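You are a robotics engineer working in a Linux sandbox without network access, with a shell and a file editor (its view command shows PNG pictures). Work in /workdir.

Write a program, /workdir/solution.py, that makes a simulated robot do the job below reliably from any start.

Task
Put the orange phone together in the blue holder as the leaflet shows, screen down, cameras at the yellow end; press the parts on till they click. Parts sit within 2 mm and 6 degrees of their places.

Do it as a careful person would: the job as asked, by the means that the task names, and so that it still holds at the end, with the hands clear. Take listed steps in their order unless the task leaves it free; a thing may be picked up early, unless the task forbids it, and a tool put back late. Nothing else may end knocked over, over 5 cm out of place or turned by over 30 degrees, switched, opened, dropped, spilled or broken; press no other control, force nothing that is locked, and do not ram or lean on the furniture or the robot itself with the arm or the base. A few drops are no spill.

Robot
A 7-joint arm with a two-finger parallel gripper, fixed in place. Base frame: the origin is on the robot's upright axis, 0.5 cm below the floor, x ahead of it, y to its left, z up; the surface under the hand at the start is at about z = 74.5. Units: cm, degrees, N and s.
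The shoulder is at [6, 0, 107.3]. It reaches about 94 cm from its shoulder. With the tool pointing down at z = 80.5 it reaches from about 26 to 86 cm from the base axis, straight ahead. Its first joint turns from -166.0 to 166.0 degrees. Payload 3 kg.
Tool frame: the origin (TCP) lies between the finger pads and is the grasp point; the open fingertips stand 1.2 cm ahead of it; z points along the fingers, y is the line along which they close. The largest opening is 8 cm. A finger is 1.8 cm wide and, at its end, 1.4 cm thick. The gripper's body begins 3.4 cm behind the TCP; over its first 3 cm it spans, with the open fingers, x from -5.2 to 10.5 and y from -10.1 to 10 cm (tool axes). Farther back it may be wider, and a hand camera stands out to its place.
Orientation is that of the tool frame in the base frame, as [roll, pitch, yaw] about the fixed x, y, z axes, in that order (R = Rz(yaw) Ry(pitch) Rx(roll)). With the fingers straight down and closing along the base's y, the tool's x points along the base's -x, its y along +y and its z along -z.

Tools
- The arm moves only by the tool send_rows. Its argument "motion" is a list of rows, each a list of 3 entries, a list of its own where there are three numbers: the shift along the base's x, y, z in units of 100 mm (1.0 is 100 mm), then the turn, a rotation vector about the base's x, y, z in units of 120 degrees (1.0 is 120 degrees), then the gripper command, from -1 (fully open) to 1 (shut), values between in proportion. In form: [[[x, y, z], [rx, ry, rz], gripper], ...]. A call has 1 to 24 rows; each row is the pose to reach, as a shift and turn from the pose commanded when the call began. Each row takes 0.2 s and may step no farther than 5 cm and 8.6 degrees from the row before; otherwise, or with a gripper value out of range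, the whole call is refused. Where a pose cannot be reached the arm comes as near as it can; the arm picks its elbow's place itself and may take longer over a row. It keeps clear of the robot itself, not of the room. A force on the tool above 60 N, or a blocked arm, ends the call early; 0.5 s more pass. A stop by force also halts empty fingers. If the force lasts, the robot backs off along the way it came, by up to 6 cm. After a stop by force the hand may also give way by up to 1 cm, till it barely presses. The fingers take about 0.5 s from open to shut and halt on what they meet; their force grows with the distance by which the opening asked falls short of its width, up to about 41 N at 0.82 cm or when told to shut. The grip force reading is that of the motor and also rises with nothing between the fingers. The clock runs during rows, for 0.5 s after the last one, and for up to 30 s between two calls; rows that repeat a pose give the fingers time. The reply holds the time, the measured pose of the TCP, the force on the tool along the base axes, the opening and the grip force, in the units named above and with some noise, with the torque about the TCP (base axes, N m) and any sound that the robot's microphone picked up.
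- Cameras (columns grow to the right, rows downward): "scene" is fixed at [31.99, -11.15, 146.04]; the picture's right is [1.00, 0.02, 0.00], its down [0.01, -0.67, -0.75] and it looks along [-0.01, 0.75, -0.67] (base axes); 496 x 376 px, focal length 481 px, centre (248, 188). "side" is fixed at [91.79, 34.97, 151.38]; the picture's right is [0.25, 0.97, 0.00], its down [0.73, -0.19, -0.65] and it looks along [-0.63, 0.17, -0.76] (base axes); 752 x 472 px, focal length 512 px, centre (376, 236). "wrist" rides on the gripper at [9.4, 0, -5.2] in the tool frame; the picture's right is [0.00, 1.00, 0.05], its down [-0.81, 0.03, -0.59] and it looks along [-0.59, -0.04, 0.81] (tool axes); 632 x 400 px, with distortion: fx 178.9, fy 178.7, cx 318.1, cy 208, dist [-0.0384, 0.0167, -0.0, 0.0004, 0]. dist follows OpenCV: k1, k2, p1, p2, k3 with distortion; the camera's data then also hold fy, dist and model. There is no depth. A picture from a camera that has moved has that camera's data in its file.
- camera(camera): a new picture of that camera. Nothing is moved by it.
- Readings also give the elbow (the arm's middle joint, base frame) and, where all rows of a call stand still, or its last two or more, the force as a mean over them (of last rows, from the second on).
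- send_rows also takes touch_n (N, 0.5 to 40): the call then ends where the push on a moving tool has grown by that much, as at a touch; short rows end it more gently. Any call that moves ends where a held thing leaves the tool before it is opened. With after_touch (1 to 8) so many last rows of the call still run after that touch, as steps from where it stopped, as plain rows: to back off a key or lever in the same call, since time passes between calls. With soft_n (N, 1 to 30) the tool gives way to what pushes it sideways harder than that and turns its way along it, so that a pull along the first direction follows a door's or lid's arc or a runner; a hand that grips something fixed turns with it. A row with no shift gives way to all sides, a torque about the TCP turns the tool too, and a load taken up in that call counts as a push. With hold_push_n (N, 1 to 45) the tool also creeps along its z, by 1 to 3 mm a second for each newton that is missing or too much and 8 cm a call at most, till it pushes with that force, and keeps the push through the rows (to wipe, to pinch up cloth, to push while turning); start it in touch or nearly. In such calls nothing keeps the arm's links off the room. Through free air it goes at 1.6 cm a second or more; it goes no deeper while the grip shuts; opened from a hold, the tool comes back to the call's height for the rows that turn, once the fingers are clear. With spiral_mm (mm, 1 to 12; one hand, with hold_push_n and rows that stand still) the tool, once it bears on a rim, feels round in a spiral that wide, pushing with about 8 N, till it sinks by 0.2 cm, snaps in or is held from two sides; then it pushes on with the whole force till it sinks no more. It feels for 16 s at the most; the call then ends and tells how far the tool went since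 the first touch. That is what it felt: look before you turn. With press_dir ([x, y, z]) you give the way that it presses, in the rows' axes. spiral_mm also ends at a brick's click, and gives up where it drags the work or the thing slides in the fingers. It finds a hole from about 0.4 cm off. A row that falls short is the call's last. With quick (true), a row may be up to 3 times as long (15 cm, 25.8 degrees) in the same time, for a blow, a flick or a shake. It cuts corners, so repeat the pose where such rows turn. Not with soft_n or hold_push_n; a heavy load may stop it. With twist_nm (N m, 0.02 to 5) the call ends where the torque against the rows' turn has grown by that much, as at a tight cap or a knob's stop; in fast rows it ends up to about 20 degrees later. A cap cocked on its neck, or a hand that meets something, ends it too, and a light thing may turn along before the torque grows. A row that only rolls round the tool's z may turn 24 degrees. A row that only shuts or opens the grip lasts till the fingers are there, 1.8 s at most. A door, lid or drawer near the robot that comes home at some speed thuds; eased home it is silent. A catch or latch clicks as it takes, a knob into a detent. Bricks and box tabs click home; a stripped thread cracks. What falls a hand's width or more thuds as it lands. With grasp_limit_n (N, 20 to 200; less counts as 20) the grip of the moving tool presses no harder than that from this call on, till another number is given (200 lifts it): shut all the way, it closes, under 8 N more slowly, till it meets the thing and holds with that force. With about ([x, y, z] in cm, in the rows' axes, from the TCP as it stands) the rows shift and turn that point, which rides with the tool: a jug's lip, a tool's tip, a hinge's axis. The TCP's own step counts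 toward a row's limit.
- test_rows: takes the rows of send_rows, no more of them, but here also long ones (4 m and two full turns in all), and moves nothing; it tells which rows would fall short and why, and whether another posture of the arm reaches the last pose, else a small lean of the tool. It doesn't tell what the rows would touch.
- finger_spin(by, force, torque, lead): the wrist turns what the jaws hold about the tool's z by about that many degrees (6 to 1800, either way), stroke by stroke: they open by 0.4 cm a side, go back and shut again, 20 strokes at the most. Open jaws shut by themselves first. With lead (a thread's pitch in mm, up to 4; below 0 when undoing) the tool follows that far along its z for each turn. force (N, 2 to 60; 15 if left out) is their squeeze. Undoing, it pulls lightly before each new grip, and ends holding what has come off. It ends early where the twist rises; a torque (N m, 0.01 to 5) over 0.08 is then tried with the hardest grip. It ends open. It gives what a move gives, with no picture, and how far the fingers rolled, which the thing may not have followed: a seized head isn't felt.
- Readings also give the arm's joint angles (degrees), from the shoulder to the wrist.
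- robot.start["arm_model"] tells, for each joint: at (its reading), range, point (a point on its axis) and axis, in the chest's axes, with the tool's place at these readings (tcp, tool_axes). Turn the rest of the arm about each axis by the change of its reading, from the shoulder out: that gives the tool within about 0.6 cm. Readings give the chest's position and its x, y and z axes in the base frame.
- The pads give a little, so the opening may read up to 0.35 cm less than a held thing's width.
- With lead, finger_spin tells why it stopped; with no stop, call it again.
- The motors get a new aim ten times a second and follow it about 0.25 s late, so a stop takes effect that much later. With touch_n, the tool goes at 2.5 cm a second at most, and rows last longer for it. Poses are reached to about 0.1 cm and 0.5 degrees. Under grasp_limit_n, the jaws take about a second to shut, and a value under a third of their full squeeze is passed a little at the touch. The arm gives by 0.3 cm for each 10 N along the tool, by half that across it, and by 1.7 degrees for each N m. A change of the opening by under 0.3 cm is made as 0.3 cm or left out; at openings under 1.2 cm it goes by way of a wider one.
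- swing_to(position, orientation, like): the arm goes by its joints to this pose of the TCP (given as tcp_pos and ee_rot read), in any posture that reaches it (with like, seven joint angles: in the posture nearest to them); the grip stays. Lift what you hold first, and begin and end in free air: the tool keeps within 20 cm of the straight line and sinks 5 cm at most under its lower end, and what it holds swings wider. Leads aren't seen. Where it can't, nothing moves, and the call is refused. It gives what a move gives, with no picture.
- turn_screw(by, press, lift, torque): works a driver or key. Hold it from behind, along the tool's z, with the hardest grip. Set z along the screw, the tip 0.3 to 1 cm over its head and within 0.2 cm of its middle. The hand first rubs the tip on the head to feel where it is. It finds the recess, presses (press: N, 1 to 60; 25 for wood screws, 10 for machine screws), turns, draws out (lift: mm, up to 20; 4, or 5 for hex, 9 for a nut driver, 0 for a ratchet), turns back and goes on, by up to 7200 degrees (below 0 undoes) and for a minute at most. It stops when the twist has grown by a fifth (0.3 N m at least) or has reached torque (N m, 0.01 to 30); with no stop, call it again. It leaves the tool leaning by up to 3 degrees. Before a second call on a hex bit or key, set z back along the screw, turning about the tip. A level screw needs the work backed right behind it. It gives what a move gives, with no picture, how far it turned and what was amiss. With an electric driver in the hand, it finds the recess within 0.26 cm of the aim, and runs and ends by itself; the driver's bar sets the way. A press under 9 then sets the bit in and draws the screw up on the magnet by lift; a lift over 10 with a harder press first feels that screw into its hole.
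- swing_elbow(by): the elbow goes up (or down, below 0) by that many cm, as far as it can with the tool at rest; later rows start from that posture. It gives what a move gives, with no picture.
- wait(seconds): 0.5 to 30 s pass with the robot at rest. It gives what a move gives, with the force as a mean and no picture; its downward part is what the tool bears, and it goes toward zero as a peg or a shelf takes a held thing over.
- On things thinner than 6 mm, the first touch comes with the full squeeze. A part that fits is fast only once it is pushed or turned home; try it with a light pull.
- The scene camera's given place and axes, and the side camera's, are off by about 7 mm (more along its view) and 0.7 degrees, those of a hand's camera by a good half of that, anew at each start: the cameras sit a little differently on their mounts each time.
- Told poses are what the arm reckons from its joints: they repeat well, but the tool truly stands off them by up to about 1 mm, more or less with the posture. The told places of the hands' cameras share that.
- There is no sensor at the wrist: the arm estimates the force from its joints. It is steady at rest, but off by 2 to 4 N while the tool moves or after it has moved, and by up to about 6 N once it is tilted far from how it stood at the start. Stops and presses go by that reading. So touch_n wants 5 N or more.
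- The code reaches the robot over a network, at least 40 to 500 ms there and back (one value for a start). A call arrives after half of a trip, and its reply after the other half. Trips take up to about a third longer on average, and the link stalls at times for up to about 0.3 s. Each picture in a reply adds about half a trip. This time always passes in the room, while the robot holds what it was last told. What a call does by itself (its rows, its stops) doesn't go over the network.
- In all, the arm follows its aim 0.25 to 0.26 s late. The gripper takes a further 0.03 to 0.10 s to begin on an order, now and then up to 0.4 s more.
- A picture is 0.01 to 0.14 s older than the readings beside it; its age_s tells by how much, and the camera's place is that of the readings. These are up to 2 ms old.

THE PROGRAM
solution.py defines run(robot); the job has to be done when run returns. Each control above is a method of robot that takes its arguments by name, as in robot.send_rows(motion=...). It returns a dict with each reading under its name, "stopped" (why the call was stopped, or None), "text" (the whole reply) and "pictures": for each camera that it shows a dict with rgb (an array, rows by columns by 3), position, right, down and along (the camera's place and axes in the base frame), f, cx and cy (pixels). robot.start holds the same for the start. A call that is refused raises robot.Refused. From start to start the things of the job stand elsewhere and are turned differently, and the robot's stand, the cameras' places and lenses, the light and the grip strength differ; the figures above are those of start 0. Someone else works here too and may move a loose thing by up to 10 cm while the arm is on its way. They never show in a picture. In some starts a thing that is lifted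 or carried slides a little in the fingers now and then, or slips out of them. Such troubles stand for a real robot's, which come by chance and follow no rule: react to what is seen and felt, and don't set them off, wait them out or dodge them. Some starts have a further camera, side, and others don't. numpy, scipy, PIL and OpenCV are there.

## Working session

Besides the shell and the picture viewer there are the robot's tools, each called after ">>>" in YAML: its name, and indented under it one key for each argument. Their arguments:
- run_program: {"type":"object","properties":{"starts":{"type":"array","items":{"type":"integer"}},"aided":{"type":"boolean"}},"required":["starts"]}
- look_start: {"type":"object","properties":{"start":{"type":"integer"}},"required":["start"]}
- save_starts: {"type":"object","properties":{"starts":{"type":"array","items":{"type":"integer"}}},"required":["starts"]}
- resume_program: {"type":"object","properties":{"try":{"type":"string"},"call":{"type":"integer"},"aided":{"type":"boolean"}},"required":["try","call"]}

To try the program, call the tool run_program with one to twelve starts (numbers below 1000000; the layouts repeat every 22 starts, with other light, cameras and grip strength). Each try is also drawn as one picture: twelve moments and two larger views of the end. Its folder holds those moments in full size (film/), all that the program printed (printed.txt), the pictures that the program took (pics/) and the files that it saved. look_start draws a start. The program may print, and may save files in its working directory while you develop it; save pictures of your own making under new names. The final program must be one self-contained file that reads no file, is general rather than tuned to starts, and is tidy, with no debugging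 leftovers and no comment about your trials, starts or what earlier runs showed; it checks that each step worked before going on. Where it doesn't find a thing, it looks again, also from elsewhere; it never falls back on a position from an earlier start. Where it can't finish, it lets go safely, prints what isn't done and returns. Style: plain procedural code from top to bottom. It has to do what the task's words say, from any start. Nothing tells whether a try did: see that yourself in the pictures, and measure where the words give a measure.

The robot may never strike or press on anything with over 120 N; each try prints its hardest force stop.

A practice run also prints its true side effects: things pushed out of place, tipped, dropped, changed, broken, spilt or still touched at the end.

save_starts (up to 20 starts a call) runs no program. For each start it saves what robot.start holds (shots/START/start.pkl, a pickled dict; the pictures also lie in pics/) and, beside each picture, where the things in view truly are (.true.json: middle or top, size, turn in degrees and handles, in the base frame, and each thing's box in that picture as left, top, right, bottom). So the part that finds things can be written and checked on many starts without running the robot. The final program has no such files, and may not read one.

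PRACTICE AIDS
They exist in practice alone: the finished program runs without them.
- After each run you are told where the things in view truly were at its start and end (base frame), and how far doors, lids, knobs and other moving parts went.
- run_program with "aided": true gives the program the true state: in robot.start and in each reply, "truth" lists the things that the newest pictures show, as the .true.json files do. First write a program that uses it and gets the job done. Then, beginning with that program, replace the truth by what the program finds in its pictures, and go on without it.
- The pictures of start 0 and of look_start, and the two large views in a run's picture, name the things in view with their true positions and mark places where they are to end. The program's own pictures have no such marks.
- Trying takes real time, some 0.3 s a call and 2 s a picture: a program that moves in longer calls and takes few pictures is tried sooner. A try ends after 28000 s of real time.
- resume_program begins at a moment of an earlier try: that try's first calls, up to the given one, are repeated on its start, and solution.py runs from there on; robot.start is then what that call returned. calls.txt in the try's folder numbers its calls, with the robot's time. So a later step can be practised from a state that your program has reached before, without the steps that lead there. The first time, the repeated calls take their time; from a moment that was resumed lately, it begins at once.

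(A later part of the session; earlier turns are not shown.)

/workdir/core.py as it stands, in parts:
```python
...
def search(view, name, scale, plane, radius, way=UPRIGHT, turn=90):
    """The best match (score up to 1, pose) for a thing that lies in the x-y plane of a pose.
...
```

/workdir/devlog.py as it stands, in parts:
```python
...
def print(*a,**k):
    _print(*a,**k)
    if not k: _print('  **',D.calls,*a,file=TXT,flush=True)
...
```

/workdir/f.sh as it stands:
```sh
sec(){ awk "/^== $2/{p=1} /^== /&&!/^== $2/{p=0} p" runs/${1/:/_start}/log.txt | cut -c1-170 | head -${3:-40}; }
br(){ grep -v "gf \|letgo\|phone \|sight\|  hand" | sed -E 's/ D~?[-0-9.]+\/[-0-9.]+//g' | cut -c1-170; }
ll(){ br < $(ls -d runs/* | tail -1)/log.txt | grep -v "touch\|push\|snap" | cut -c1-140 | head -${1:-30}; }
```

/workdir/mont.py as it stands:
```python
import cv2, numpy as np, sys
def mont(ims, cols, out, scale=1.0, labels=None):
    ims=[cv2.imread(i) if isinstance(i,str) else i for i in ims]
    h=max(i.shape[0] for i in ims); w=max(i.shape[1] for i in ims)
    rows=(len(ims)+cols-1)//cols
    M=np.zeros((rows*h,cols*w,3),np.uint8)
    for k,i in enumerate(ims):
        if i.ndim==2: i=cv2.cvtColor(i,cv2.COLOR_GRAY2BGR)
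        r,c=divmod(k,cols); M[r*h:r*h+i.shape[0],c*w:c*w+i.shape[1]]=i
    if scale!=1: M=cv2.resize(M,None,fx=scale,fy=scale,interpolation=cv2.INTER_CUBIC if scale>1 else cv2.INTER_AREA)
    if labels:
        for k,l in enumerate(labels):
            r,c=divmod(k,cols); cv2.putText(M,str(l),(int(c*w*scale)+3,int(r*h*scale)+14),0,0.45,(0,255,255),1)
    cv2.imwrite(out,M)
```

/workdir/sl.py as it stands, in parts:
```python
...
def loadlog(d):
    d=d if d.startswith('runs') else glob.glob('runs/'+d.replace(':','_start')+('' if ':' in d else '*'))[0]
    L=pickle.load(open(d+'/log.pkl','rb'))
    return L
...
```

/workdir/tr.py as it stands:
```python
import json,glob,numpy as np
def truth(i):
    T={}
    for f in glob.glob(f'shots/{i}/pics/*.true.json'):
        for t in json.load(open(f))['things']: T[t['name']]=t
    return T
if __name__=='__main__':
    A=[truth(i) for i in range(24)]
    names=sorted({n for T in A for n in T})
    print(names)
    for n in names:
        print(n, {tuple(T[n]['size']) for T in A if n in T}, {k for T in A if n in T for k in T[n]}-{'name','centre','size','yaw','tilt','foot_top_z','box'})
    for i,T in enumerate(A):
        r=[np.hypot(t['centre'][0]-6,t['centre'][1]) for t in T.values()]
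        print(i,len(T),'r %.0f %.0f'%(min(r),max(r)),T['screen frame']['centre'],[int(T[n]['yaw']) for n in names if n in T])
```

View /workdir/v/a.png

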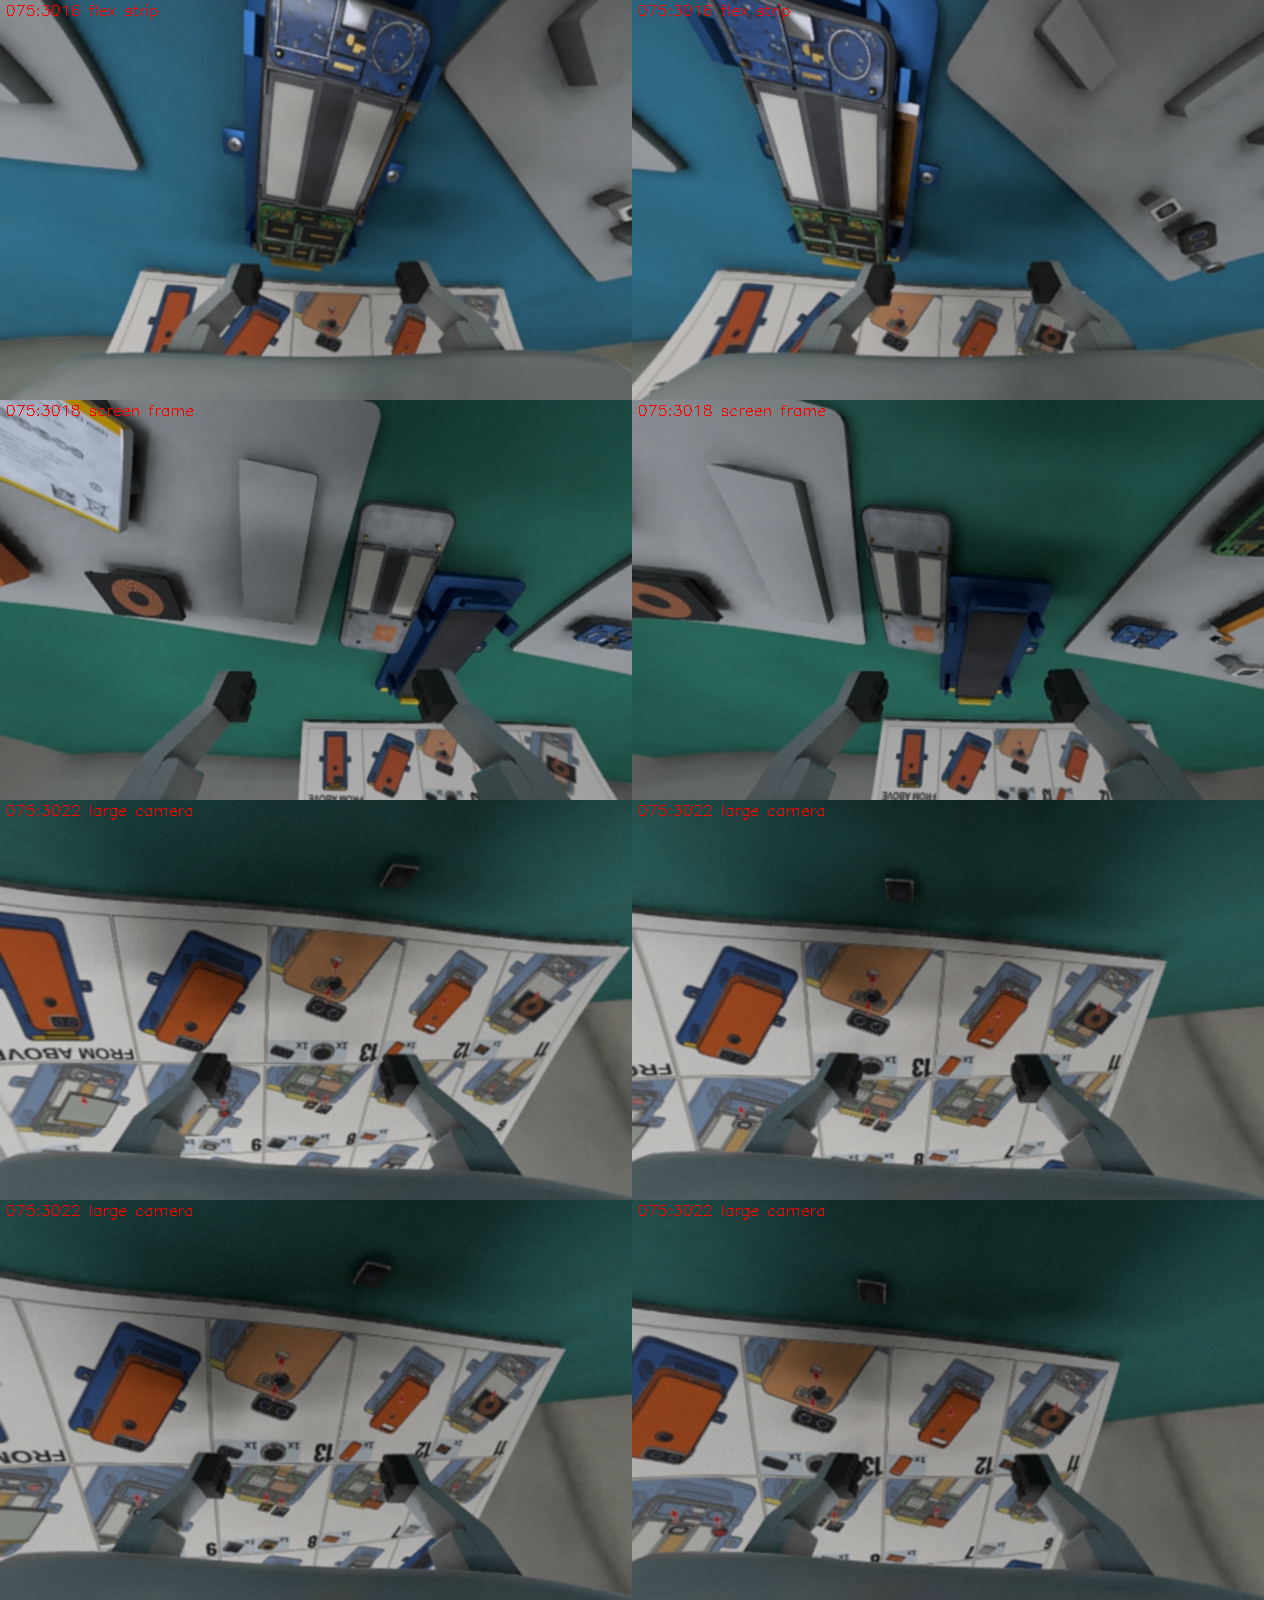

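```bash
cd /workdir; grep -A1 "SHOVE" runs/075_start3018/log.txt | grep -v "^--" | sed -E 's/ [UDxy]~?[-0-9.]+\/[-0-9.]+//g' | cut -c1-190; grep -A2 "SHOVE" runs/075_start3022/log.txt | grep -v "^--\|phone" | sed -E 's/ [UDxy]~?[-0-9.]+\/[-0-9.]+//g' | cut -c1-150 | head -24; cat t64.py
```

```text
  SHOVE 178 (66.55 5.29 74.47) -90.9 -> (59.55 5.38 74.47) -90.9  -1/-0:23.3 0/0:-10.0 2/-2:-24.7 -3/-1:-22.2 -1/1:-22.2 -2/2:-22.6 -1/-0:23.9
  loc 41  (61.23 5.42 74.49) -90.1 tilt 8   T[61.2, 5.4] -90/8 z[74.0, 75.6]
  SHOVE 268 (61.28 5.41 74.36) -90.2 -> (59.28 5.43 74.36) -90.2  0/-1:23.1 -0/-0:-11.3 5/-0:-24.7 -0/0:-22.7 -2/1:-22.7 -2/-2:23.5
  loc 46  (61.20 5.41 74.50) -90.2 tilt 8   T[61.2, 5.4] -90/8 z[74.0, 75.6]
  SHOVE 358 (61.23 5.42 74.47) -90.1 -> (63.23 5.40 74.47) -90.1  -1/1:23.4 1/-0:-9.3 1/-0:-24.5 -2/-0:-20.9 -1/-1:-21.0 -2/-1:22.8
  loc 51  (62.78 5.42 74.50) -91.4 tilt 8   T[62.8, 5.4] -91/9 z[74.0, 75.6]
  SHOVE 444 (62.76 5.42 74.47) -91.4 -> (58.76 5.47 74.47) -91.4  -2/-1:22.3 -0/-1:-9.4 2/-1:-24.4 -1/0:-22.0 -1/1:-21.4 -2/-0:22.5
  loc 55  (59.31 5.47 74.47) -90.3 tilt 8   T[59.3, 5.5] -90/8 z[74.0, 75.6]
  SHOVE 532 (59.31 5.46 74.46) -90.2 -> (61.31 5.44 74.46) -90.2  -1/1:24.0 -1/-0:-10.1 0/-0:-24.7 -2/0:-21.1 -1/-1:-21.2 -1/-1:23.5
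  loc 59  (60.81 5.40 74.51) -91.2 tilt 8   T[60.8, 5.4] -91/8 z[74.0, 75.6]
  SHOVE 618 (60.83 5.40 74.49) -91.2 -> (62.55 4.38 74.49) -91.2  -2/0:23.0 -0/0:-4.2 -1/0:-20.2 -1/-0:-16.3 -1/-1:-16.3 -2/-0:23.6
  loc 63  (61.42 4.95 74.04) -91.8 tilt 0   T[61.4, 5.0] -92/1 z[74.1, 75.1]
  SHOVE 850 (61.41 4.96 74.04) -91.8 -> (61.41 4.96 74.04) -91.8  -1/-0:23.0 -0/0:-13.9 0/-1:-17.0 -0/0:23.3
  loc 116  (61.40 4.96 74.04) -91.8 tilt 0   T[61.4, 5.0] -92/1 z[74.1, 75.1]
  SHOVE 1537 (61.41 4.97 74.04) -91.8 -> (59.41 4.99 74.04) -91.8  -1/-1:23.0 -0/-1:-13.3 -0/-1:-24.5 -1/0:-21.3 -1/1:-22.6 0/-0:-22.4 -2/-0:22.9
  ** 1537 Not done: the screen frame could not be put in. Parts not in the phone: screen frame, charge board, main board, flex strip, earpiece, memory module, heat spreader, large camera, sm
  SHOVE 935 (47.19 67.86 74.63) -41.1 -> (48.56 66.40 74.63) -41.1  1/-1:234.3 -1/-0:21.6 2/-0:-17.2 1/-0:-27.9 1/-1:-24.6 1/-1:-25.3 -2/-2:-27.6 1/-0
  loc 111  (47.91 67.29 74.63) -41.2 tilt 0   T[47.9, 67.3] -41/0 z[74.7, 75.3]
  SHOVE 952 (47.91 67.29 74.63) -41.2 -> (46.54 68.75 74.63) -41.2  0/-1:21.4 1/-0:-16.7 2/-0:-28.0 -0/1:-24.4 0/-1:-26.9 2/-1:-26.6 -1/0:21.4
  loc 113  (46.97 68.30 74.63) 42.9 tilt 0   T[47.0, 68.4] -47/0 z[74.7, 75.3]
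  SHOVE 973 (46.98 68.30 74.63) 42.4 -> (45.62 69.76 74.63) 42.4  1/-2:21.8 -0/-1:-16.8 2/-1:-28.0 1/-0:-24.3 1/-0:-26.6 3/-1:-25.3 1/-1:20.7
  loc 116  (46.68 68.79 74.63) 41.5 tilt 0   T[46.7, 68.8] -47/0 z[74.7, 75.3]
  SHOVE 1008 (46.61 68.71 74.63) 42.0 -> (47.98 67.25 74.63) 42.0  2/-0:22.9 -0/-1:-15.5 3/-1:-27.2 1/1:-23.2 1/-0:-25.4 1/-0:-25.5 -0/-1:23.3
  loc 123  (47.66 67.88 74.63) -45.0 tilt 0   T[47.7, 67.9] -44/0 z[74.7, 75.3]
  SHOVE 1188 (47.65 67.78 74.63) -44.3 -> (49.01 66.32 74.63) -44.3  2/-2:22.5 1/-1:-15.8 2/-1:-27.2 1/-1:-23.5 1/-1:-25.3 4/-2:-24.5 1/-2:22.6
  loc 176  (48.15 67.36 74.63) -44.0 tilt 0   T[48.2, 67.5] -45/0 z[74.7, 75.3]
  SHOVE 1213 (48.14 67.44 74.63) -44.2 -> (49.50 65.98 74.63) -44.2  1/0:22.8 2/-1:-16.1 4/-2:-26.9 1/-1:-23.7 1/-0:-25.2 1/-1:-25.9 1/-1:24.5
  loc 180  (50.61 66.39 75.72) 133.2 tilt 90   T[53.9, 61.5] -175/0 z[74.7, 75.3]
  SHOVE 1240 (53.90 61.49 74.63) 4.4 -> (55.27 60.03 74.63) 4.4  2/-2:22.0 2/-0:-16.3 3/-2:-27.5 1/-1:-23.4 1/-1:-25.6 5/-1:-24.8 0/-0:20.9
  loc 185  (54.54 60.88 74.63) 4.9 tilt 0   T[54.5, 60.8] -175/0 z[74.7, 75.3]
  SHOVE 1257 (54.54 60.88 74.63) 4.9 -> (55.91 59.42 74.63) 4.9  1/-1:21.3 3/-1:-15.9 2/-1:-27.5 0/0:-23.9 1/-2:-25.7 3/1:-24.9 1/-1:20.9
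  loc 187  (55.20 60.26 74.63) 5.9 tilt 0   T[55.2, 60.3] -174/0 z[74.7, 75.3]
  SHOVE 1274 (55.20 60.26 74.63) 5.9 -> (56.57 58.80 74.63) 5.9  1/-2:22.5 1/-2:-16.9 2/-1:-27.5 2/0:-23.3 1/-0:-26.4 1/-1:-26.2 0/-1:21.9
  loc 189  (56.08 59.35 74.63) 6.3 tilt 0   T[56.1, 59.3] -174/0 z[74.7, 75.3]
  SHOVE 1291 (56.08 59.35 74.63) 6.3 -> (54.71 60.81 74.63) 6.3  2/-1:24.4 2/-2:-16.5 2/-1:-26.5 -1/-2:-22.7 1/-2:-25.0 3/-0:-23.9 1/-1:22.5
  loc 191  (55.63 59.97 74.63) 0.6 tilt 0   T[55.6, 60.0] -179/0 z[74.7, 75.3]
  SHOVE 1326 (55.62 59.96 74.63) 1.1 -> (56.99 58.50 74.63) 1.1  0/0:22.9 2/-1:-17.4 4/-0:-27.4 1/-1:-24.1 1/-0:-26.3 3/-1:-26.4 -0/0:21.9
  loc 198  (56.63 59.28 74.63) -12.1 tilt 0   T[56.6, 59.3] 167/0 z[74.7, 75.3]
  SHOVE 1349 (56.62 59.27 74.63) -12.2 -> (57.99 57.81 74.63) -12.2  2/-0:234.0 1/1:24.2 0/1:-15.5 2/-0:-26.9 0/-0:-23.1 0/-0:-25.1 4/-0:-24.8 0/0:23.
  loc 201  (56.81 59.19 74.63) -10.6 tilt 0   T[56.8, 59.2] 169/0 z[74.7, 75.3]
from sl import *
import time
for a in sys.argv[1:]:
    r,i=a.rsplit(':',1);l=loadlog(r)[int(i)];n=l['name'];S=pickle.load(open('runs/'+r.replace(':','_start')+'/states.pkl','rb'))
    job=SimpleNamespace(**pickle.loads(S[n][1]));job.shoves=[];H=job.holder
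    print(a,n,relative(H,l['pose'])[:3,3].round(1),round(yaw_of(relative(H,l['pose']))),'room %.2f'%tightness(job,n,l['pose']))
    for k in range(4):
        t=time.time();s,w=plan_shove(job,n,l['pose']);job.shoves.append((l['pose'],w))
        print('  start',relative(H,s)[:3,3].round(1),'head %.0f lean %.0f'%(wrap(heading_and_lean(s)[0]-yaw_of(H)-90),tilt_of(s)),'way',(w@H[:3,:3]).round(1)[:2],'room %.2f'%tightness(job,n,make_pose(w-unit(w))@l['pose']),'%.1fs'%(time.time()-t))
```

```bash
cd /workdir && grep "^==\|\*\*\|SHOVE" runs/075_start3022/log.txt | cut -c1-90 | awk '{k=$0; gsub(/[0-9.()-]+/,"",k); if(k==p){c++}else{if(c)print "   x",c+1; c=0; print}; p=k}' | sed -n 18,90p
```

```text
  ** 828 heat spreader: DROP 33/52
== large camera call 870 t 1557.3 q3 47.4
  ** 896 large camera: DROP 41/42
  SHOVE 935 (47.19 67.86 74.63) -41.1 -> (48.56 66.40 74.63) -41.1  1/-1:234.3 -1/-0:21.6 
   x 2
  SHOVE 973 (46.98 68.30 74.63) 42.4 -> (45.62 69.76 74.63) 42.4  1/-2:21.8 -0/-1:-16.8 2/
  SHOVE 1008 (46.61 68.71 74.63) 42.0 -> (47.98 67.25 74.63) 42.0  2/-0:22.9 -0/-1:-15.5 3
   x 3
  SHOVE 1240 (53.90 61.49 74.63) 4.4 -> (55.27 60.03 74.63) 4.4  2/-2:22.0 2/-0:-16.3 3/-2
   x 4
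  SHOVE 1326 (55.62 59.96 74.63) 1.1 -> (56.99 58.50 74.63) 1.1  0/0:22.9 2/-1:-17.4 4/-0:
  SHOVE 1349 (56.62 59.27 74.63) -12.2 -> (57.99 57.81 74.63) -12.2  2/-0:234.0 1/1:24.2 0
   x 2
  SHOVE 1741 (57.03 59.07 74.63) -6.7 -> (55.66 60.53 74.63) -6.7  4/0:23.8 2/1:-15.6 2/0:
  SHOVE 1919 (57.04 59.09 74.63) -6.7 -> (55.67 60.55 74.63) -6.7  3/0:24.3 3/-0:-16.0 3/2
  SHOVE 2393 (57.05 59.11 74.63) -6.8 -> (58.41 57.65 74.63) -6.8  3/1:35.1 2/1:-13.5 4/1:
  ** 2832 FAILED large camera lost
== small camera call 2832 t 4875.1 q3 103.7
  ** 2855 small camera: DROP 35/50
== loudspeaker call 2906 t 4983.4 q3 20.3
  ** 2930 loudspeaker: DROP 27/27
== vibration motor call 3007 t 5129.3 q3 23.3
  ** 3031 vibration motor: DROP 55/58
== battery call 3098 t 5254.1 q3 26.0
  ** 3123 battery: DROP 18/23
== charging coil call 3221 t 5490.1 q3 28.0
  ** 3244 charging coil: DROP 28/29
== back shell call 3328 t 5653.5 q3 37.5
  ** 3359 back shell: DROP 43/53
   x 2
== fingerprint reader call 3433 t 5840.9 q3 18.9
  ** 3455 fingerprint reader: DROP 8/49
   x 2
  ** 3565 fingerprint reader: the fingers met something beside it
   x 3
  SHOVE 3633 (43.41 57.00 75.40) 5.7 -> (43.41 57.00 75.40) 5.7  2/-0:13.2 5/1:-0.5 4/2:-0
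  ** 3657 fingerprint reader: the fingers met something beside it
   x 3
  SHOVE 3725 (43.39 57.00 75.36) -5.2 -> (43.39 57.00 75.36) -5.2  2/1:14.4 4/1:-0.5 3/0:-
  ** 3749 fingerprint reader: the fingers met something beside it
   x 3
  SHOVE 3817 (43.39 56.99 75.33) 3.7 -> (43.39 56.99 75.33) 3.7  2/2:13.3 2/1:-16.6 3/3:-2
  ** 3841 fingerprint reader: the fingers met something beside it
   x 3
  SHOVE 3909 (43.39 57.00 75.37) 5.4 -> (43.39 57.00 75.37) 5.4  2/0:13.6 2/-0:-0.3 2/1:-0
  ** 3933 fingerprint reader: the fingers met something beside it
  SHOVE 3982 (57.18 58.94 74.63) -0.0 -> (55.81 60.40 74.63) -0.0  1/1:20.2 2/2:-20.4 3/1:
  ** 4090 fingerprint reader: the fingers met something beside it
  ** 4324 fingerprint reader: it is not in the fingers
  ** 4367 fingerprint reader: the fingers met something beside it
   x 3
  SHOVE 4550 (32.71 42.47 75.08) 0.0 -> (32.71 42.47 75.08) 0.0  2/0:13.0 2/1:-18.7 2/1:-2
  ** 4594 fingerprint reader: the fingers met something beside it
   x 3
  SHOVE 4892 (28.28 35.93 75.96) -160.3 -> (28.28 35.93 75.96) -160.3  3/1:13.4 6/3:-15.4 
  ** 4892 FAILED fingerprint reader the fingerprint reader could not be put in
== lens cover call 4892 t 7994.1 q3 102.7
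  ** 4965 lens cover: DROP 13/35
  ** 4991 lens cover: the fingers met something beside it
  ** 5101 lens cover: it did not click
```

```bash
cd /workdir; . ./f.sh; sec 075:3022 "fingerprint" 60 | grep -v "gf \|letgo\|phone \|sight" | cut -c1-200 | head -16; sec 075:3022 "lens" 80 | grep -v "gf \|letgo\|phone \|sight\|push\|touch" | head -22
```

```text
== fingerprint reader call 3433 t 5840.9 q3 18.9
  loc 715  U1.64/1.11 D-0.15/-0.17 x0.07/0.04 y0.18/0.16 (58.52 34.24 76.29) 4.2 tilt 0   T[58.5, 34.3] 110/0 z[76.4, 76.7]
  take 3449 off -0.3 -0.3 -0.2 open 1.18/1.31 lean 0 wrist 1
  ** 3455 fingerprint reader: DROP 8/49
  loc 717  U0.21/0.14 D0.02/-0.01 x0.33/0.30 y0.40/0.37 U~-0.28/0.04 D~0.48/0.46 (63.42 38.69 75.63) -16.5 tilt 158   T[63.6, 38.8] 112/0 z[75.3, 75.7]
  loc 718  U1.60/1.12 D0.41/0.38 x0.36/0.34 y0.47/0.45 (63.54 38.77 75.28) 4.5 tilt 0   T[63.6, 38.8] 112/0 z[75.3, 75.7]
  take 3475 off -0.2 0.2 -0.1 open 1.18/1.31 lean 0 wrist 46
  ** 3483 fingerprint reader: DROP 40/42
  loc 720  U0.39/0.39 D0.22/0.20 x0.42/0.40 y0.46/0.44 U~0.34/0.37 D~0.44/0.42 (43.23 61.02 78.75) 43.3 tilt 90 miss 6.4 24.3 7.8 -0.3  T[43.4, 57.1] 73/0 z[75.5, 75.8]
  loc 722  U-0.34/-0.04 D0.07/0.05 x0.17/0.24 y0.25/0.28 U~0.29/0.26 D~0.25/0.23 (50.74 50.30 78.13) -12.2 tilt 38   T[43.4, 57.1] 73/0 z[75.5, 75.8]
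  loc 724  U0.29/0.25 D0.27/0.24 x0.39/0.37 y0.29/0.27 U~0.79/0.52 D~0.19/0.16 (46.24 44.78 75.41) -19.1 tilt 58   T[43.4, 57.1] 73/0 z[75.5, 75.8]
  loc 725  U0.21/0.24 D-0.11/-0.14 x0.57/0.54 y0.48/0.45 U~0.66/0.40 D~-0.19/-0.22 (46.50 45.13 75.95) -57.6 tilt 88   T[43.4, 57.1] 73/0 z[75.5, 75.8]
  loc 727  U-0.13/0.13 D0.12/0.10 x0.21/0.19 y0.29/0.27 U~0.65/0.40 D~0.03/0.01 (35.39 52.46 75.15) -10.8 tilt 34   T[43.4, 57.1] 73/0 z[75.5, 75.8]
  loc 729  U0.24/0.23 D0.28/0.25 x0.27/0.20 y0.35/0.27 U~0.73/0.48 D~0.26/0.23 (53.43 53.19 76.27) 3.3 tilt 49   T[43.4, 57.1] 73/0 z[75.5, 75.8]
  loc 730  U0.38/0.25 D0.26/0.24 x0.44/0.41 y0.45/0.43 U~0.61/0.38 D~0.26/0.24 (53.81 52.61 75.44) 9.7 tilt 61   T[43.4, 57.1] 73/0 z[75.5, 75.8]
  loc 732  U0.72/0.50 D0.39/0.51 x0.33/0.29 y0.38/0.34 U~0.71/0.50 D~0.45/0.58 (57.15 58.95 74.63) -0.0 tilt 0   T[43.4, 57.1] 73/0 z[75.5, 75.8]
== lens cover call 4892 t 7994.1 q3 102.7
  loc 997  U-0.14/0.04 D-0.33/-0.34 x0.06/0.02 y0.21/0.07 U~-0.18/-0.03 D~-0.47/-0.48 (56.77 31.59 77.86) 30.4 tilt 90   T[34.0, 37.0] 37/3 z[76.4, 77.0]
  loc 999  U0.15/0.22 D-0.01/-0.02 x0.30/0.25 y0.28/0.24 U~0.11/0.20 D~-0.21/-0.22 (33.83 53.63 78.92) 121.3 tilt 90   T[34.0, 37.0] 37/3 z[76.4, 77.0]
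  loc 1001  U0.01/0.16 D0.27/0.41 x0.48/0.58 y0.37/0.24 U~0.07/0.13 D~0.25/0.38 (39.45 34.38 75.57) -171.3 tilt 90   T[34.0, 37.0] 37/3 z[76.4, 77.0]
  loc 1002  U0.03/0.17 D0.28/0.41 x0.56/0.52 y0.25/0.27 U~0.03/0.17 D~0.28/0.42 (38.06 34.19 75.57) -171.3 tilt 90   T[34.0, 37.0] 37/3 z[76.4, 77.0]
  loc 1003  U0.06/0.14 D0.19/0.32 x0.46/0.41 y0.33/0.35 U~1.44/0.98 D~0.36/0.50 (33.98 36.90 76.51) 37.9 tilt 0   T[34.0, 37.0] 37/3 z[76.4, 77.0]
  loc 1005  U0.01/0.14 D0.17/0.30 x0.38/0.33 y0.37/0.24 U~0.10/0.15 D~0.30/0.44 (41.62 39.54 76.30) 98.5 tilt 90   T[34.0, 37.0] 37/3 z[76.4, 77.0]
  loc 1007  U0.03/0.18 D0.30/0.44 x0.49/0.60 y0.30/0.17 U~0.09/0.15 D~0.31/0.45 (40.46 34.57 75.57) -171.2 tilt 90   T[34.0, 37.0] 37/3 z[76.4, 77.0]
  loc 1008  U-0.01/0.17 D0.29/0.43 x0.61/0.56 y0.28/0.29 U~-0.03/0.13 D~0.27/0.41 (38.25 33.98 75.57) -171.4 tilt 90   T[34.0, 37.0] 37/3 z[76.4, 77.0]
  loc 1009  U0.00/0.14 D0.25/0.39 x0.57/0.67 y0.35/0.37 U~1.44/0.99 D~0.35/0.48 (34.00 36.92 76.48) 37.6 tilt 0   T[34.0, 37.0] 37/3 z[76.4, 77.0]
  loc 1011  U1.46/1.00 D0.48/0.62 x0.42/0.37 y0.43/0.30 U~1.47/1.00 D~0.54/0.68 (34.02 36.91 76.49) 36.8 tilt 0   T[34.0, 37.0] 37/3 z[76.4, 77.0]
  loc 1012  U1.50/1.04 D0.52/0.66 x0.27/0.22 y0.01/-0.12 U~1.50/1.04 D~0.54/0.67 (33.98 36.92 76.46) 36.8 tilt 0   T[34.0, 37.0] 37/3 z[76.4, 77.0]
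  take 4958 off -0.1 -0.3 -0.3 open 3.18/3.29 lean 0 wrist 74
  ** 4965 lens cover: DROP 13/35
  loc 1014  U0.12/0.19 D0.26/0.25 x0.50/0.45 y0.38/0.28 U~1.42/0.93 D~0.43/0.57 (36.94 46.82 76.42) -147.5 tilt 27   T[36.9, 46.8] 33/26 z[75.7, 77.4]
  loc 1015  U0.94/0.67 D-0.40/-0.26 x0.32/0.28 y0.27/0.14 U~1.30/0.91 D~0.27/0.26 (36.91 46.80 76.36) 32.6 tilt 27   T[36.9, 46.8] 33/26 z[75.7, 77.4]
  take 4987 off 0.4 -0.2 10.6 open 3.66/3.29 lean 27 wrist 69
  ** 4991 lens cover: the fingers met something beside it
  loc 1017  U1.42/0.97 D0.51/0.65 x0.31/0.43 y0.42/0.33 U~1.41/0.96 D~0.57/0.71 (36.94 46.74 75.83) 30.6 tilt 0   T[36.9, 46.8] 31/3 z[75.8, 76.4]
  SWING 5007 (30.75 43.46 102.32) -119.6 [160.5, 22.0, -103.8, 130.7, 25.9, 57.7, -19.3] [62.6, -4.8, -2.3, 131.7, -0.2, 53.2, 0.4]
  take 5021 off 0.8 -0.2 0.2 open 3.03/3.65 lean 0 wrist 199
  loc 1019  U0.11/0.21 D0.06/0.20 x0.20/0.30 y0.29/0.31 U~1.04/0.70 D~-0.26/-0.13 (32.74 43.66 76.24) -41.2 tilt 35   T[32.8, 43.8] -42/35 z[75.7, 77.2]
```

```bash
cd /workdir && . ./f.sh; sec 075:3022 "fingerprint" 200 | grep -v "gf \|letgo\|phone \|sight" | sed -E 's/ [UDxy]~?[-0-9.]+\/[-0-9.]+//g' | cut -c1-170 | grep -v "\*\*" | sed -n 15,40p; grep -n "HOLDER_LUGS" -A8 src/1_head.py; grep -n '"holder"' -A8 src/1_head.py
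```

```text
  loc 733  (57.18 58.95 74.63) 0.0 tilt 0   T[43.4, 57.1] 73/0 z[75.5, 75.8]
  loc 735  (42.73 61.66 77.71) -5.9 tilt 28 miss -1.8 25.0 -2.6 0.0  T[43.4, 57.1] 73/0 z[75.5, 75.8
  loc 737  (43.40 56.98 75.39) -6.6 tilt 0   T[43.4, 57.1] 73/0 z[75.5, 75.8]
  loc 738  (43.39 56.97 75.39) 6.2 tilt 0   T[43.4, 57.1] 73/0 z[75.5, 75.8]
  take 3561 off -1.3 1.2 20.2 open 1.66/1.31 lean 9 wrist 70
  loc 740  (43.41 56.99 75.36) 6.4 tilt 0   T[43.4, 57.1] 73/0 z[75.5, 75.8]
  take 3589 off -1.3 1.3 17.9 open 1.66/1.31 lean 15 wrist 85
  loc 742  (43.38 56.97 75.41) 5.5 tilt 0   T[43.4, 57.1] 73/0 z[75.5, 75.8]
  take 3617 off -0.4 -0.5 25.1 open 1.63/1.31 lean 24 wrist 54
  loc 744  (43.41 57.00 75.40) 5.7 tilt 0   T[43.4, 57.1] 73/0 z[75.5, 75.8]
  SHOVE 3633 (43.41 57.00 75.40) 5.7 -> (43.41 57.00 75.40) 5.7  2/-0:13.2 5/1:-0.5 4/2:-0.5 2/1:13.1
  loc 746  (43.38 56.98 75.39) 6.1 tilt 0   T[43.4, 57.1] 73/0 z[75.5, 75.8]
  take 3653 off -0.4 0.8 19.4 open 1.70/1.31 lean 9 wrist 69
  loc 748  (43.40 56.99 75.36) 2.6 tilt 0   T[43.4, 57.1] 73/0 z[75.5, 75.8]
  take 3681 off 0.1 1.0 14.8 open 1.66/1.31 lean 12 wrist -99
  loc 750  (43.38 56.97 75.40) 5.0 tilt 0   T[43.4, 57.1] 73/0 z[75.5, 75.8]
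  take 3709 off -1.2 0.8 25.2 open 1.63/1.31 lean 24 wrist 54
  loc 752  (43.39 57.00 75.36) -5.2 tilt 0   T[43.4, 57.1] 73/0 z[75.5, 75.8]
  SHOVE 3725 (43.39 57.00 75.36) -5.2 -> (43.39 57.00 75.36) -5.2  2/1:14.4 4/1:-0.5 3/0:-0.4 0/2:13.1
  loc 754  (43.39 56.99 75.37) -5.6 tilt 0   T[43.4, 57.1] 73/0 z[75.5, 75.8]
  take 3745 off 0.1 -0.2 24.7 open 1.63/1.31 lean 12 wrist 73
  loc 756  (43.38 56.99 75.38) 5.0 tilt 0   T[43.4, 57.1] 73/0 z[75.5, 75.8]
  take 3773 off -0.1 0.4 22.2 open 1.63/1.31 lean 15 wrist 54
  loc 758  (43.38 56.99 75.38) -5.8 tilt 0   T[43.4, 57.1] 73/0 z[75.5, 75.8]
  take 3801 off 0.6 0.1 24.8 open 1.66/1.31 lean 31 wrist -92
  loc 760  (43.39 56.99 75.33) 3.7 tilt 0   T[43.4, 57.1] 73/0 z[75.5, 75.8]
129:HOLDER_LUGS = (*[Patch(x, y, 0.6, 1.3, 0, 0.5, BLUE) for x in (-3.4, 3.4) for y in (-5, 5)],
130-                *[Patch(x, 0, 1.4, 1.6, 0, -1.75, BLUE) for x in (-4.8, 4.8)],
131-                Patch(0, -7.2, 4.0, 0.7, 0, 0.5, BLUE))
45:    "holder": (
46-        Patch(0, 0, 8.7, 17.8, 0.8, -1.5, BLUE, 0.6, False),
47-        Patch(0, 8.25, 7.6, 0.9, 0.2, -1.5, YELLOW, sharp=False),
48-        disc(-4.78, 0, 0.76, -1.78, WHITE),
49-        disc(4.78, 0, 0.76, -1.78, WHITE),
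50-        Patch(0, 0, 4.48, 12.8, 0.3, 0, DARK),
51-        Patch(0, 7.2, 4.0, 0.7, 0, 0.5, YELLOW, sharp=False)),
52-    "screen frame": (
53-        Patch(0, 0, 6.0, 13.6, 0.9, 0.4, DARK, 0.4, False),
```

```bash
cd /workdir && python t64.py 075:3022:744 && python sl.py 075:3022 737,738,742 
```

```text
075:3022:744 fingerprint reader [ 3.8  2.1 -1.3] 53 room 2.62
  start [ 1.5  3.4 -0. ] head -30 lean 0 way [ 1.7 -1. ] room 0.00 2.7s
  start [ 2.7  0.2 -0. ] head -30 lean 0 way [1.  1.7] room 0.00 2.7s
  start [ 2.4  4.4 -0. ] head -60 lean 0 way [ 1.  -1.7] room 0.00 2.6s
  start [ 1.8  0.9 -0. ] head -60 lean 0 way [1.7 1. ] room 0.00 2.7s
```

View /workdir/v/a.png

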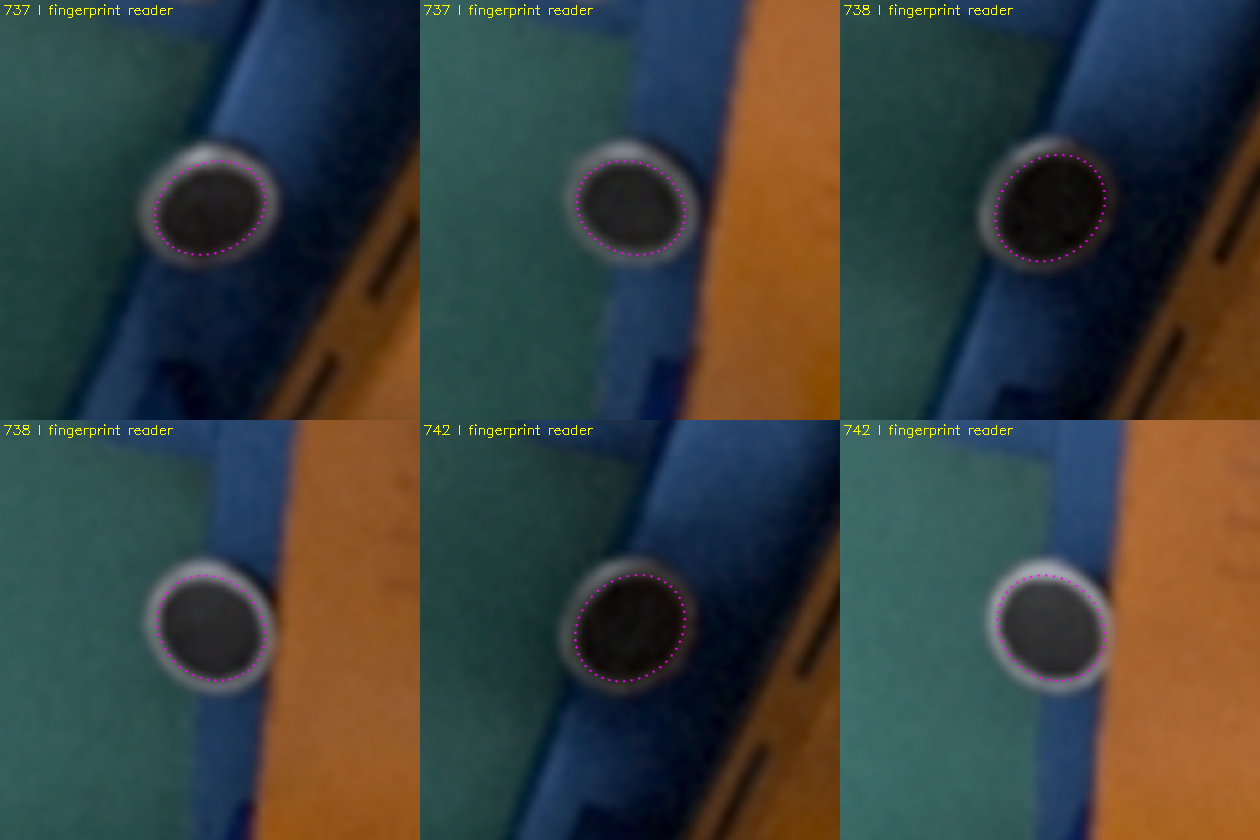

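```bash
cd /workdir && cat > t65.py <<'E'
import re,glob,collections,numpy as np
R=collections.defaultdict(list)
for f in sorted(glob.glob('runs/06[1-9]_*/log.txt')+glob.glob('runs/07*/log.txt')):
    n=None;first=True
    for l in open(f):
        if l.startswith('=='): n=l[3:l.index(' call')];first=True;continue
        m=re.search(r'loc .*\(([-\d.]+) ([-\d.]+) ([-\d.]+)\) [-\d.]+ tilt (\d+) .*T\[([-\d.]+), ([-\d.]+)\] -?\d+/(\d+) z\[([\d.]+), ([\d.]+)\]',l)
        if m and n:
            x,y,z,t,X,Y,T,z0,z1=map(float,m.groups())
            if not first and np.hypot(x-X,y-Y)<.4 and T==0 and t<20: R[n].append((round(z-z0,2),int(t),f[5:8]+':'+f[14:18]))
            first=False
for n,v in R.items():
    e=np.array([a[0] for a in v]);print('%-20s n=%d med %.2f min %.2f max %.2f'%(n,len(e),np.median(e),e.min(),e.max()),sorted(set(a for a in v if abs(a[0])>.2))[:7])
E
python t65.py; grep "^cal" runs/075_start3023/log.txt; grep -n "vibration motor" -A4 src/1_head.py
```

```text
screen frame         n=40 med 0.00 min -0.19 max 0.24 [(0.24, 0, '064:1016')]
charge board         n=32 med -0.03 min -0.20 max 0.14 []
main board           n=23 med -0.05 min -0.20 max 0.11 []
flex strip           n=31 med -0.06 min -0.42 max 0.09 [(-0.42, 19, '075:3016'), (-0.36, 19, '075:3016'), (-0.25, 0, '075:3016'), (-0.21, 10, '075:3016')]
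earpiece             n=59 med -0.06 min -0.11 max 0.08 []
memory module        n=21 med 0.02 min -0.10 max 0.10 []
heat spreader        n=28 med -0.01 min -0.20 max 0.27 [(0.27, 12, '075:3015')]
large camera         n=116 med -0.07 min -0.20 max 0.08 []
small camera         n=17 med -0.02 min -0.13 max 0.11 []
loudspeaker          n=18 med -0.04 min -0.08 max 0.05 []
vibration motor      n=39 med 0.05 min -0.21 max 0.40 [(-0.21, 0, '075:3020'), (0.25, 0, '075:3023'), (0.28, 0, '075:3023'), (0.34, 0, '075:3023'), (0.35, 0, '075:3015'), (0.35, 0, '075:3023'), (0.36, 0, '075:3015')]
battery              n=10 med -0.07 min -0.24 max 0.03 [(-0.24, 0, '075:3020'), (-0.21, 0, '075:3022')]
charging coil        n=8 med -0.04 min -0.07 max 0.05 []
fingerprint reader   n=42 med -0.10 min -0.22 max 0.14 [(-0.22, 0, '075:3022'), (-0.21, 0, '075:3022')]
lens cover           n=12 med -0.04 min -0.07 max 0.02 []
back shell           n=5 med -0.06 min -0.07 max 0.02 []
cal 0 holder 0.72 s=1.0866 (30.62 70.68 75.87) -38.1 [-0.3   0.76 -0.77] [ 1.01  0.39 -0.34] f 210.0
cal 48 screen frame 0.80 s=1.0723 (30.64 70.64 75.87) -38.4 [-0.28  0.44 -0.65] [ 0.03  0.41 -0.32] f 210.0
105:    "vibration motor": (
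106-        disc(0, 0, 1.2, 0.42, STEEL, 0.42, False),
107-        disc(0, 0, 0.9, 0.45, RED)),
108-    "battery": (
109-        Patch(0, 0, 5.16, 5.76, 0, 0.56, YELLOW, 0.56),
```

```bash
cd /workdir && python sl.py 075:3023 378,386,388
```

```text
(no output)
```

View /workdir/v/a.png

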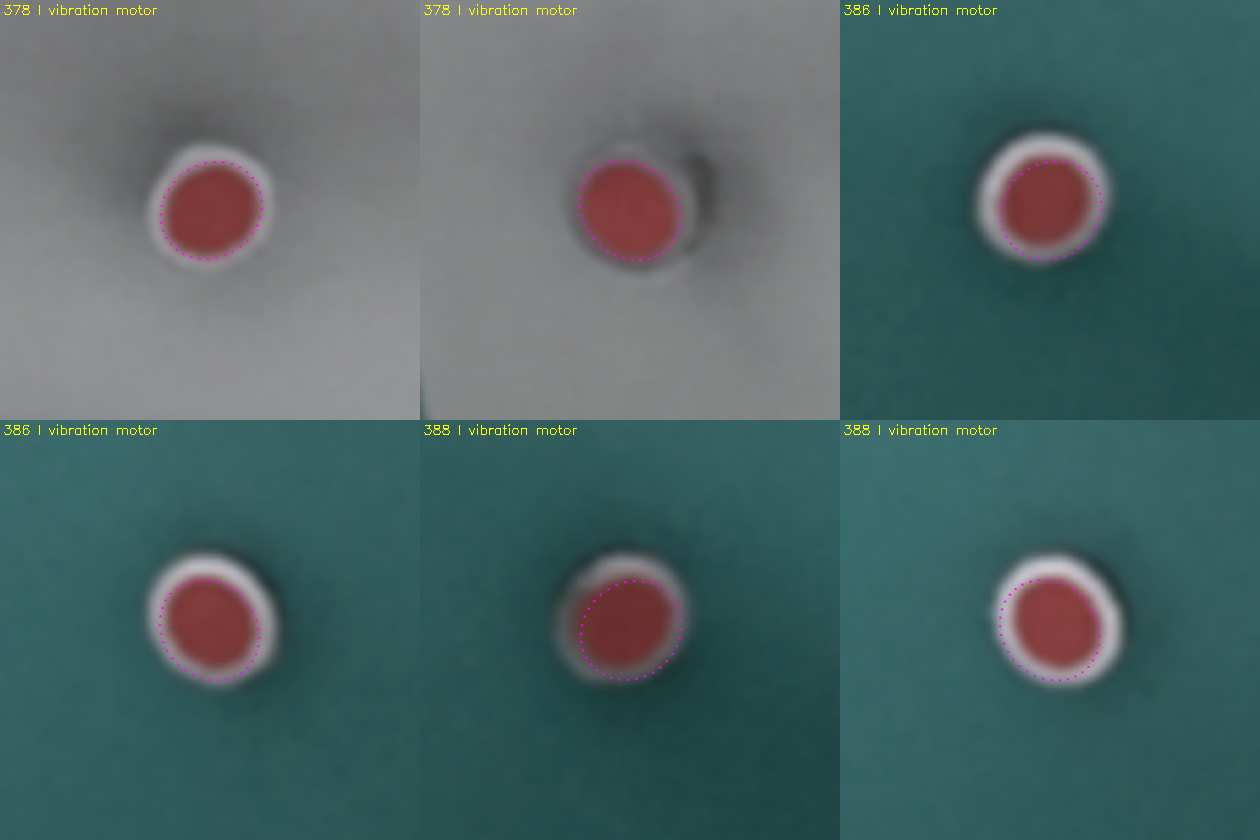

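```bash
cd /workdir && cat sub.py ld.py | head -50; cat > t66.py <<'E'
from sl import *
import collections,random
random.seed(1);R=collections.defaultdict(list)
for d in sorted(glob.glob('runs/075_*')+glob.glob('runs/065_*')):
    try: L=loadlog(d)
    except Exception: continue
    c=collections.Counter()
    for i,l in enumerate(L):
        if l['tag'][0]!='l' or not l['views']: continue
        n=l['name'];T=[t for k,t in l['truth'].items() if all(w in k for w in n.split())]
        if T and T[0]['tilt']<2 and np.hypot(*(l['pose'][:2,3]-T[0]['centre'][:2]))<.5 and c[n]<(6 if 'motor' in n else 2):
            c[n]+=1;R[n].append((d[5:8]+':'+d[-4:]+':%d'%i,l,T[0]))
    del L
pickle.dump(dict(R),open('flat.pkl','wb'));print({n:len(v) for n,v in R.items()});print(R['vibration motor'][0][2])
E
python t66.py
```

```text
def sub(f,a,b):
    import glob
    f=glob.glob('src/%s_*.py'%f)[0] if isinstance(f,int) else f
    s=open(f).read();assert s.count(a)==1,(f,a,s.count(a));open(f,'w').write(s.replace(a,b))
def fun(f,name,text):
    import glob,re
    f=glob.glob('src/%s_*.py'%f)[0];s=open(f).read()
    i=s.index('def %s('%name);m=re.search(r'\n\n\n(?=\S)',s[i:]);j=i+m.start() if m else len(s)-1
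    open(f,'w').write(s[:i]+text.strip('\n')+s[j:] if text else s[:i]+s[j+3:])
import pickle,numpy as np,cv2
from core import *
from mont import mont
from tr import truth
def load(s):
    D=pickle.load(open(f'runs/008_start{s}/views.pkl','rb'))
    for k in ('over','leaf','cal','sur'):
        for v in D[k]: v.image=v.image.astype(np.float32);v.clear=v.clear.astype(np.float32)
    return D
def bgr(v): return np.clip(v.image[:,:,::-1],0,255).astype(np.uint8).copy()
def ortho(v,P,w,h,res,z=0):
    a=(np.arange(int(w/res))+.5)*res-w/2;b=-((np.arange(int(h/res))+.5)*res-h/2)
    G=np.stack(list(np.meshgrid(a,b))+[np.full((len(b),len(a)),z)],-1)
    return np.clip(sample(v.image,project(v,apply(P,G)),cv2.INTER_CUBIC)[:,:,::-1],0,255).astype(np.uint8).copy()
TN={'screen frame':'screen frame','charge board':'blue charge board','main board':'green main board','flex strip':'orange flex strip','earpiece':'black earpiece','memory module':'silver memory module','heat spreader':'copper heat spreader','small camera':'small gold camera','large camera':'large black camera','loudspeaker':'white loudspeaker','vibration motor':'round vibration motor','battery':'yellow-edged battery','charging coil':'charging coil','back shell':'orange back shell','fingerprint reader':'round fingerprint reader','lens cover':'lens cover'}
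S8=(2,6,10,12,15,19,20,21)
{'back shell': 27, 'screen frame': 36, 'charging coil': 28, 'battery': 29, 'flex strip': 31, 'main board': 34, 'loudspeaker': 28, 'charge board': 35, 'earpiece': 29, 'small camera': 29, 'lens cover': 24, 'large camera': 29, 'vibration motor': 43, 'memory module': 29, 'heat spreader': 29, 'fingerprint reader': 25}
{'name': 'round vibration motor', 'centre': [54.9, 54.9, 75.2], 'size': [1.1, 1.1, 0.4], 'yaw': -24.0, 'tilt': 0, 'foot_top_z': [75.0, 75.4]}
```

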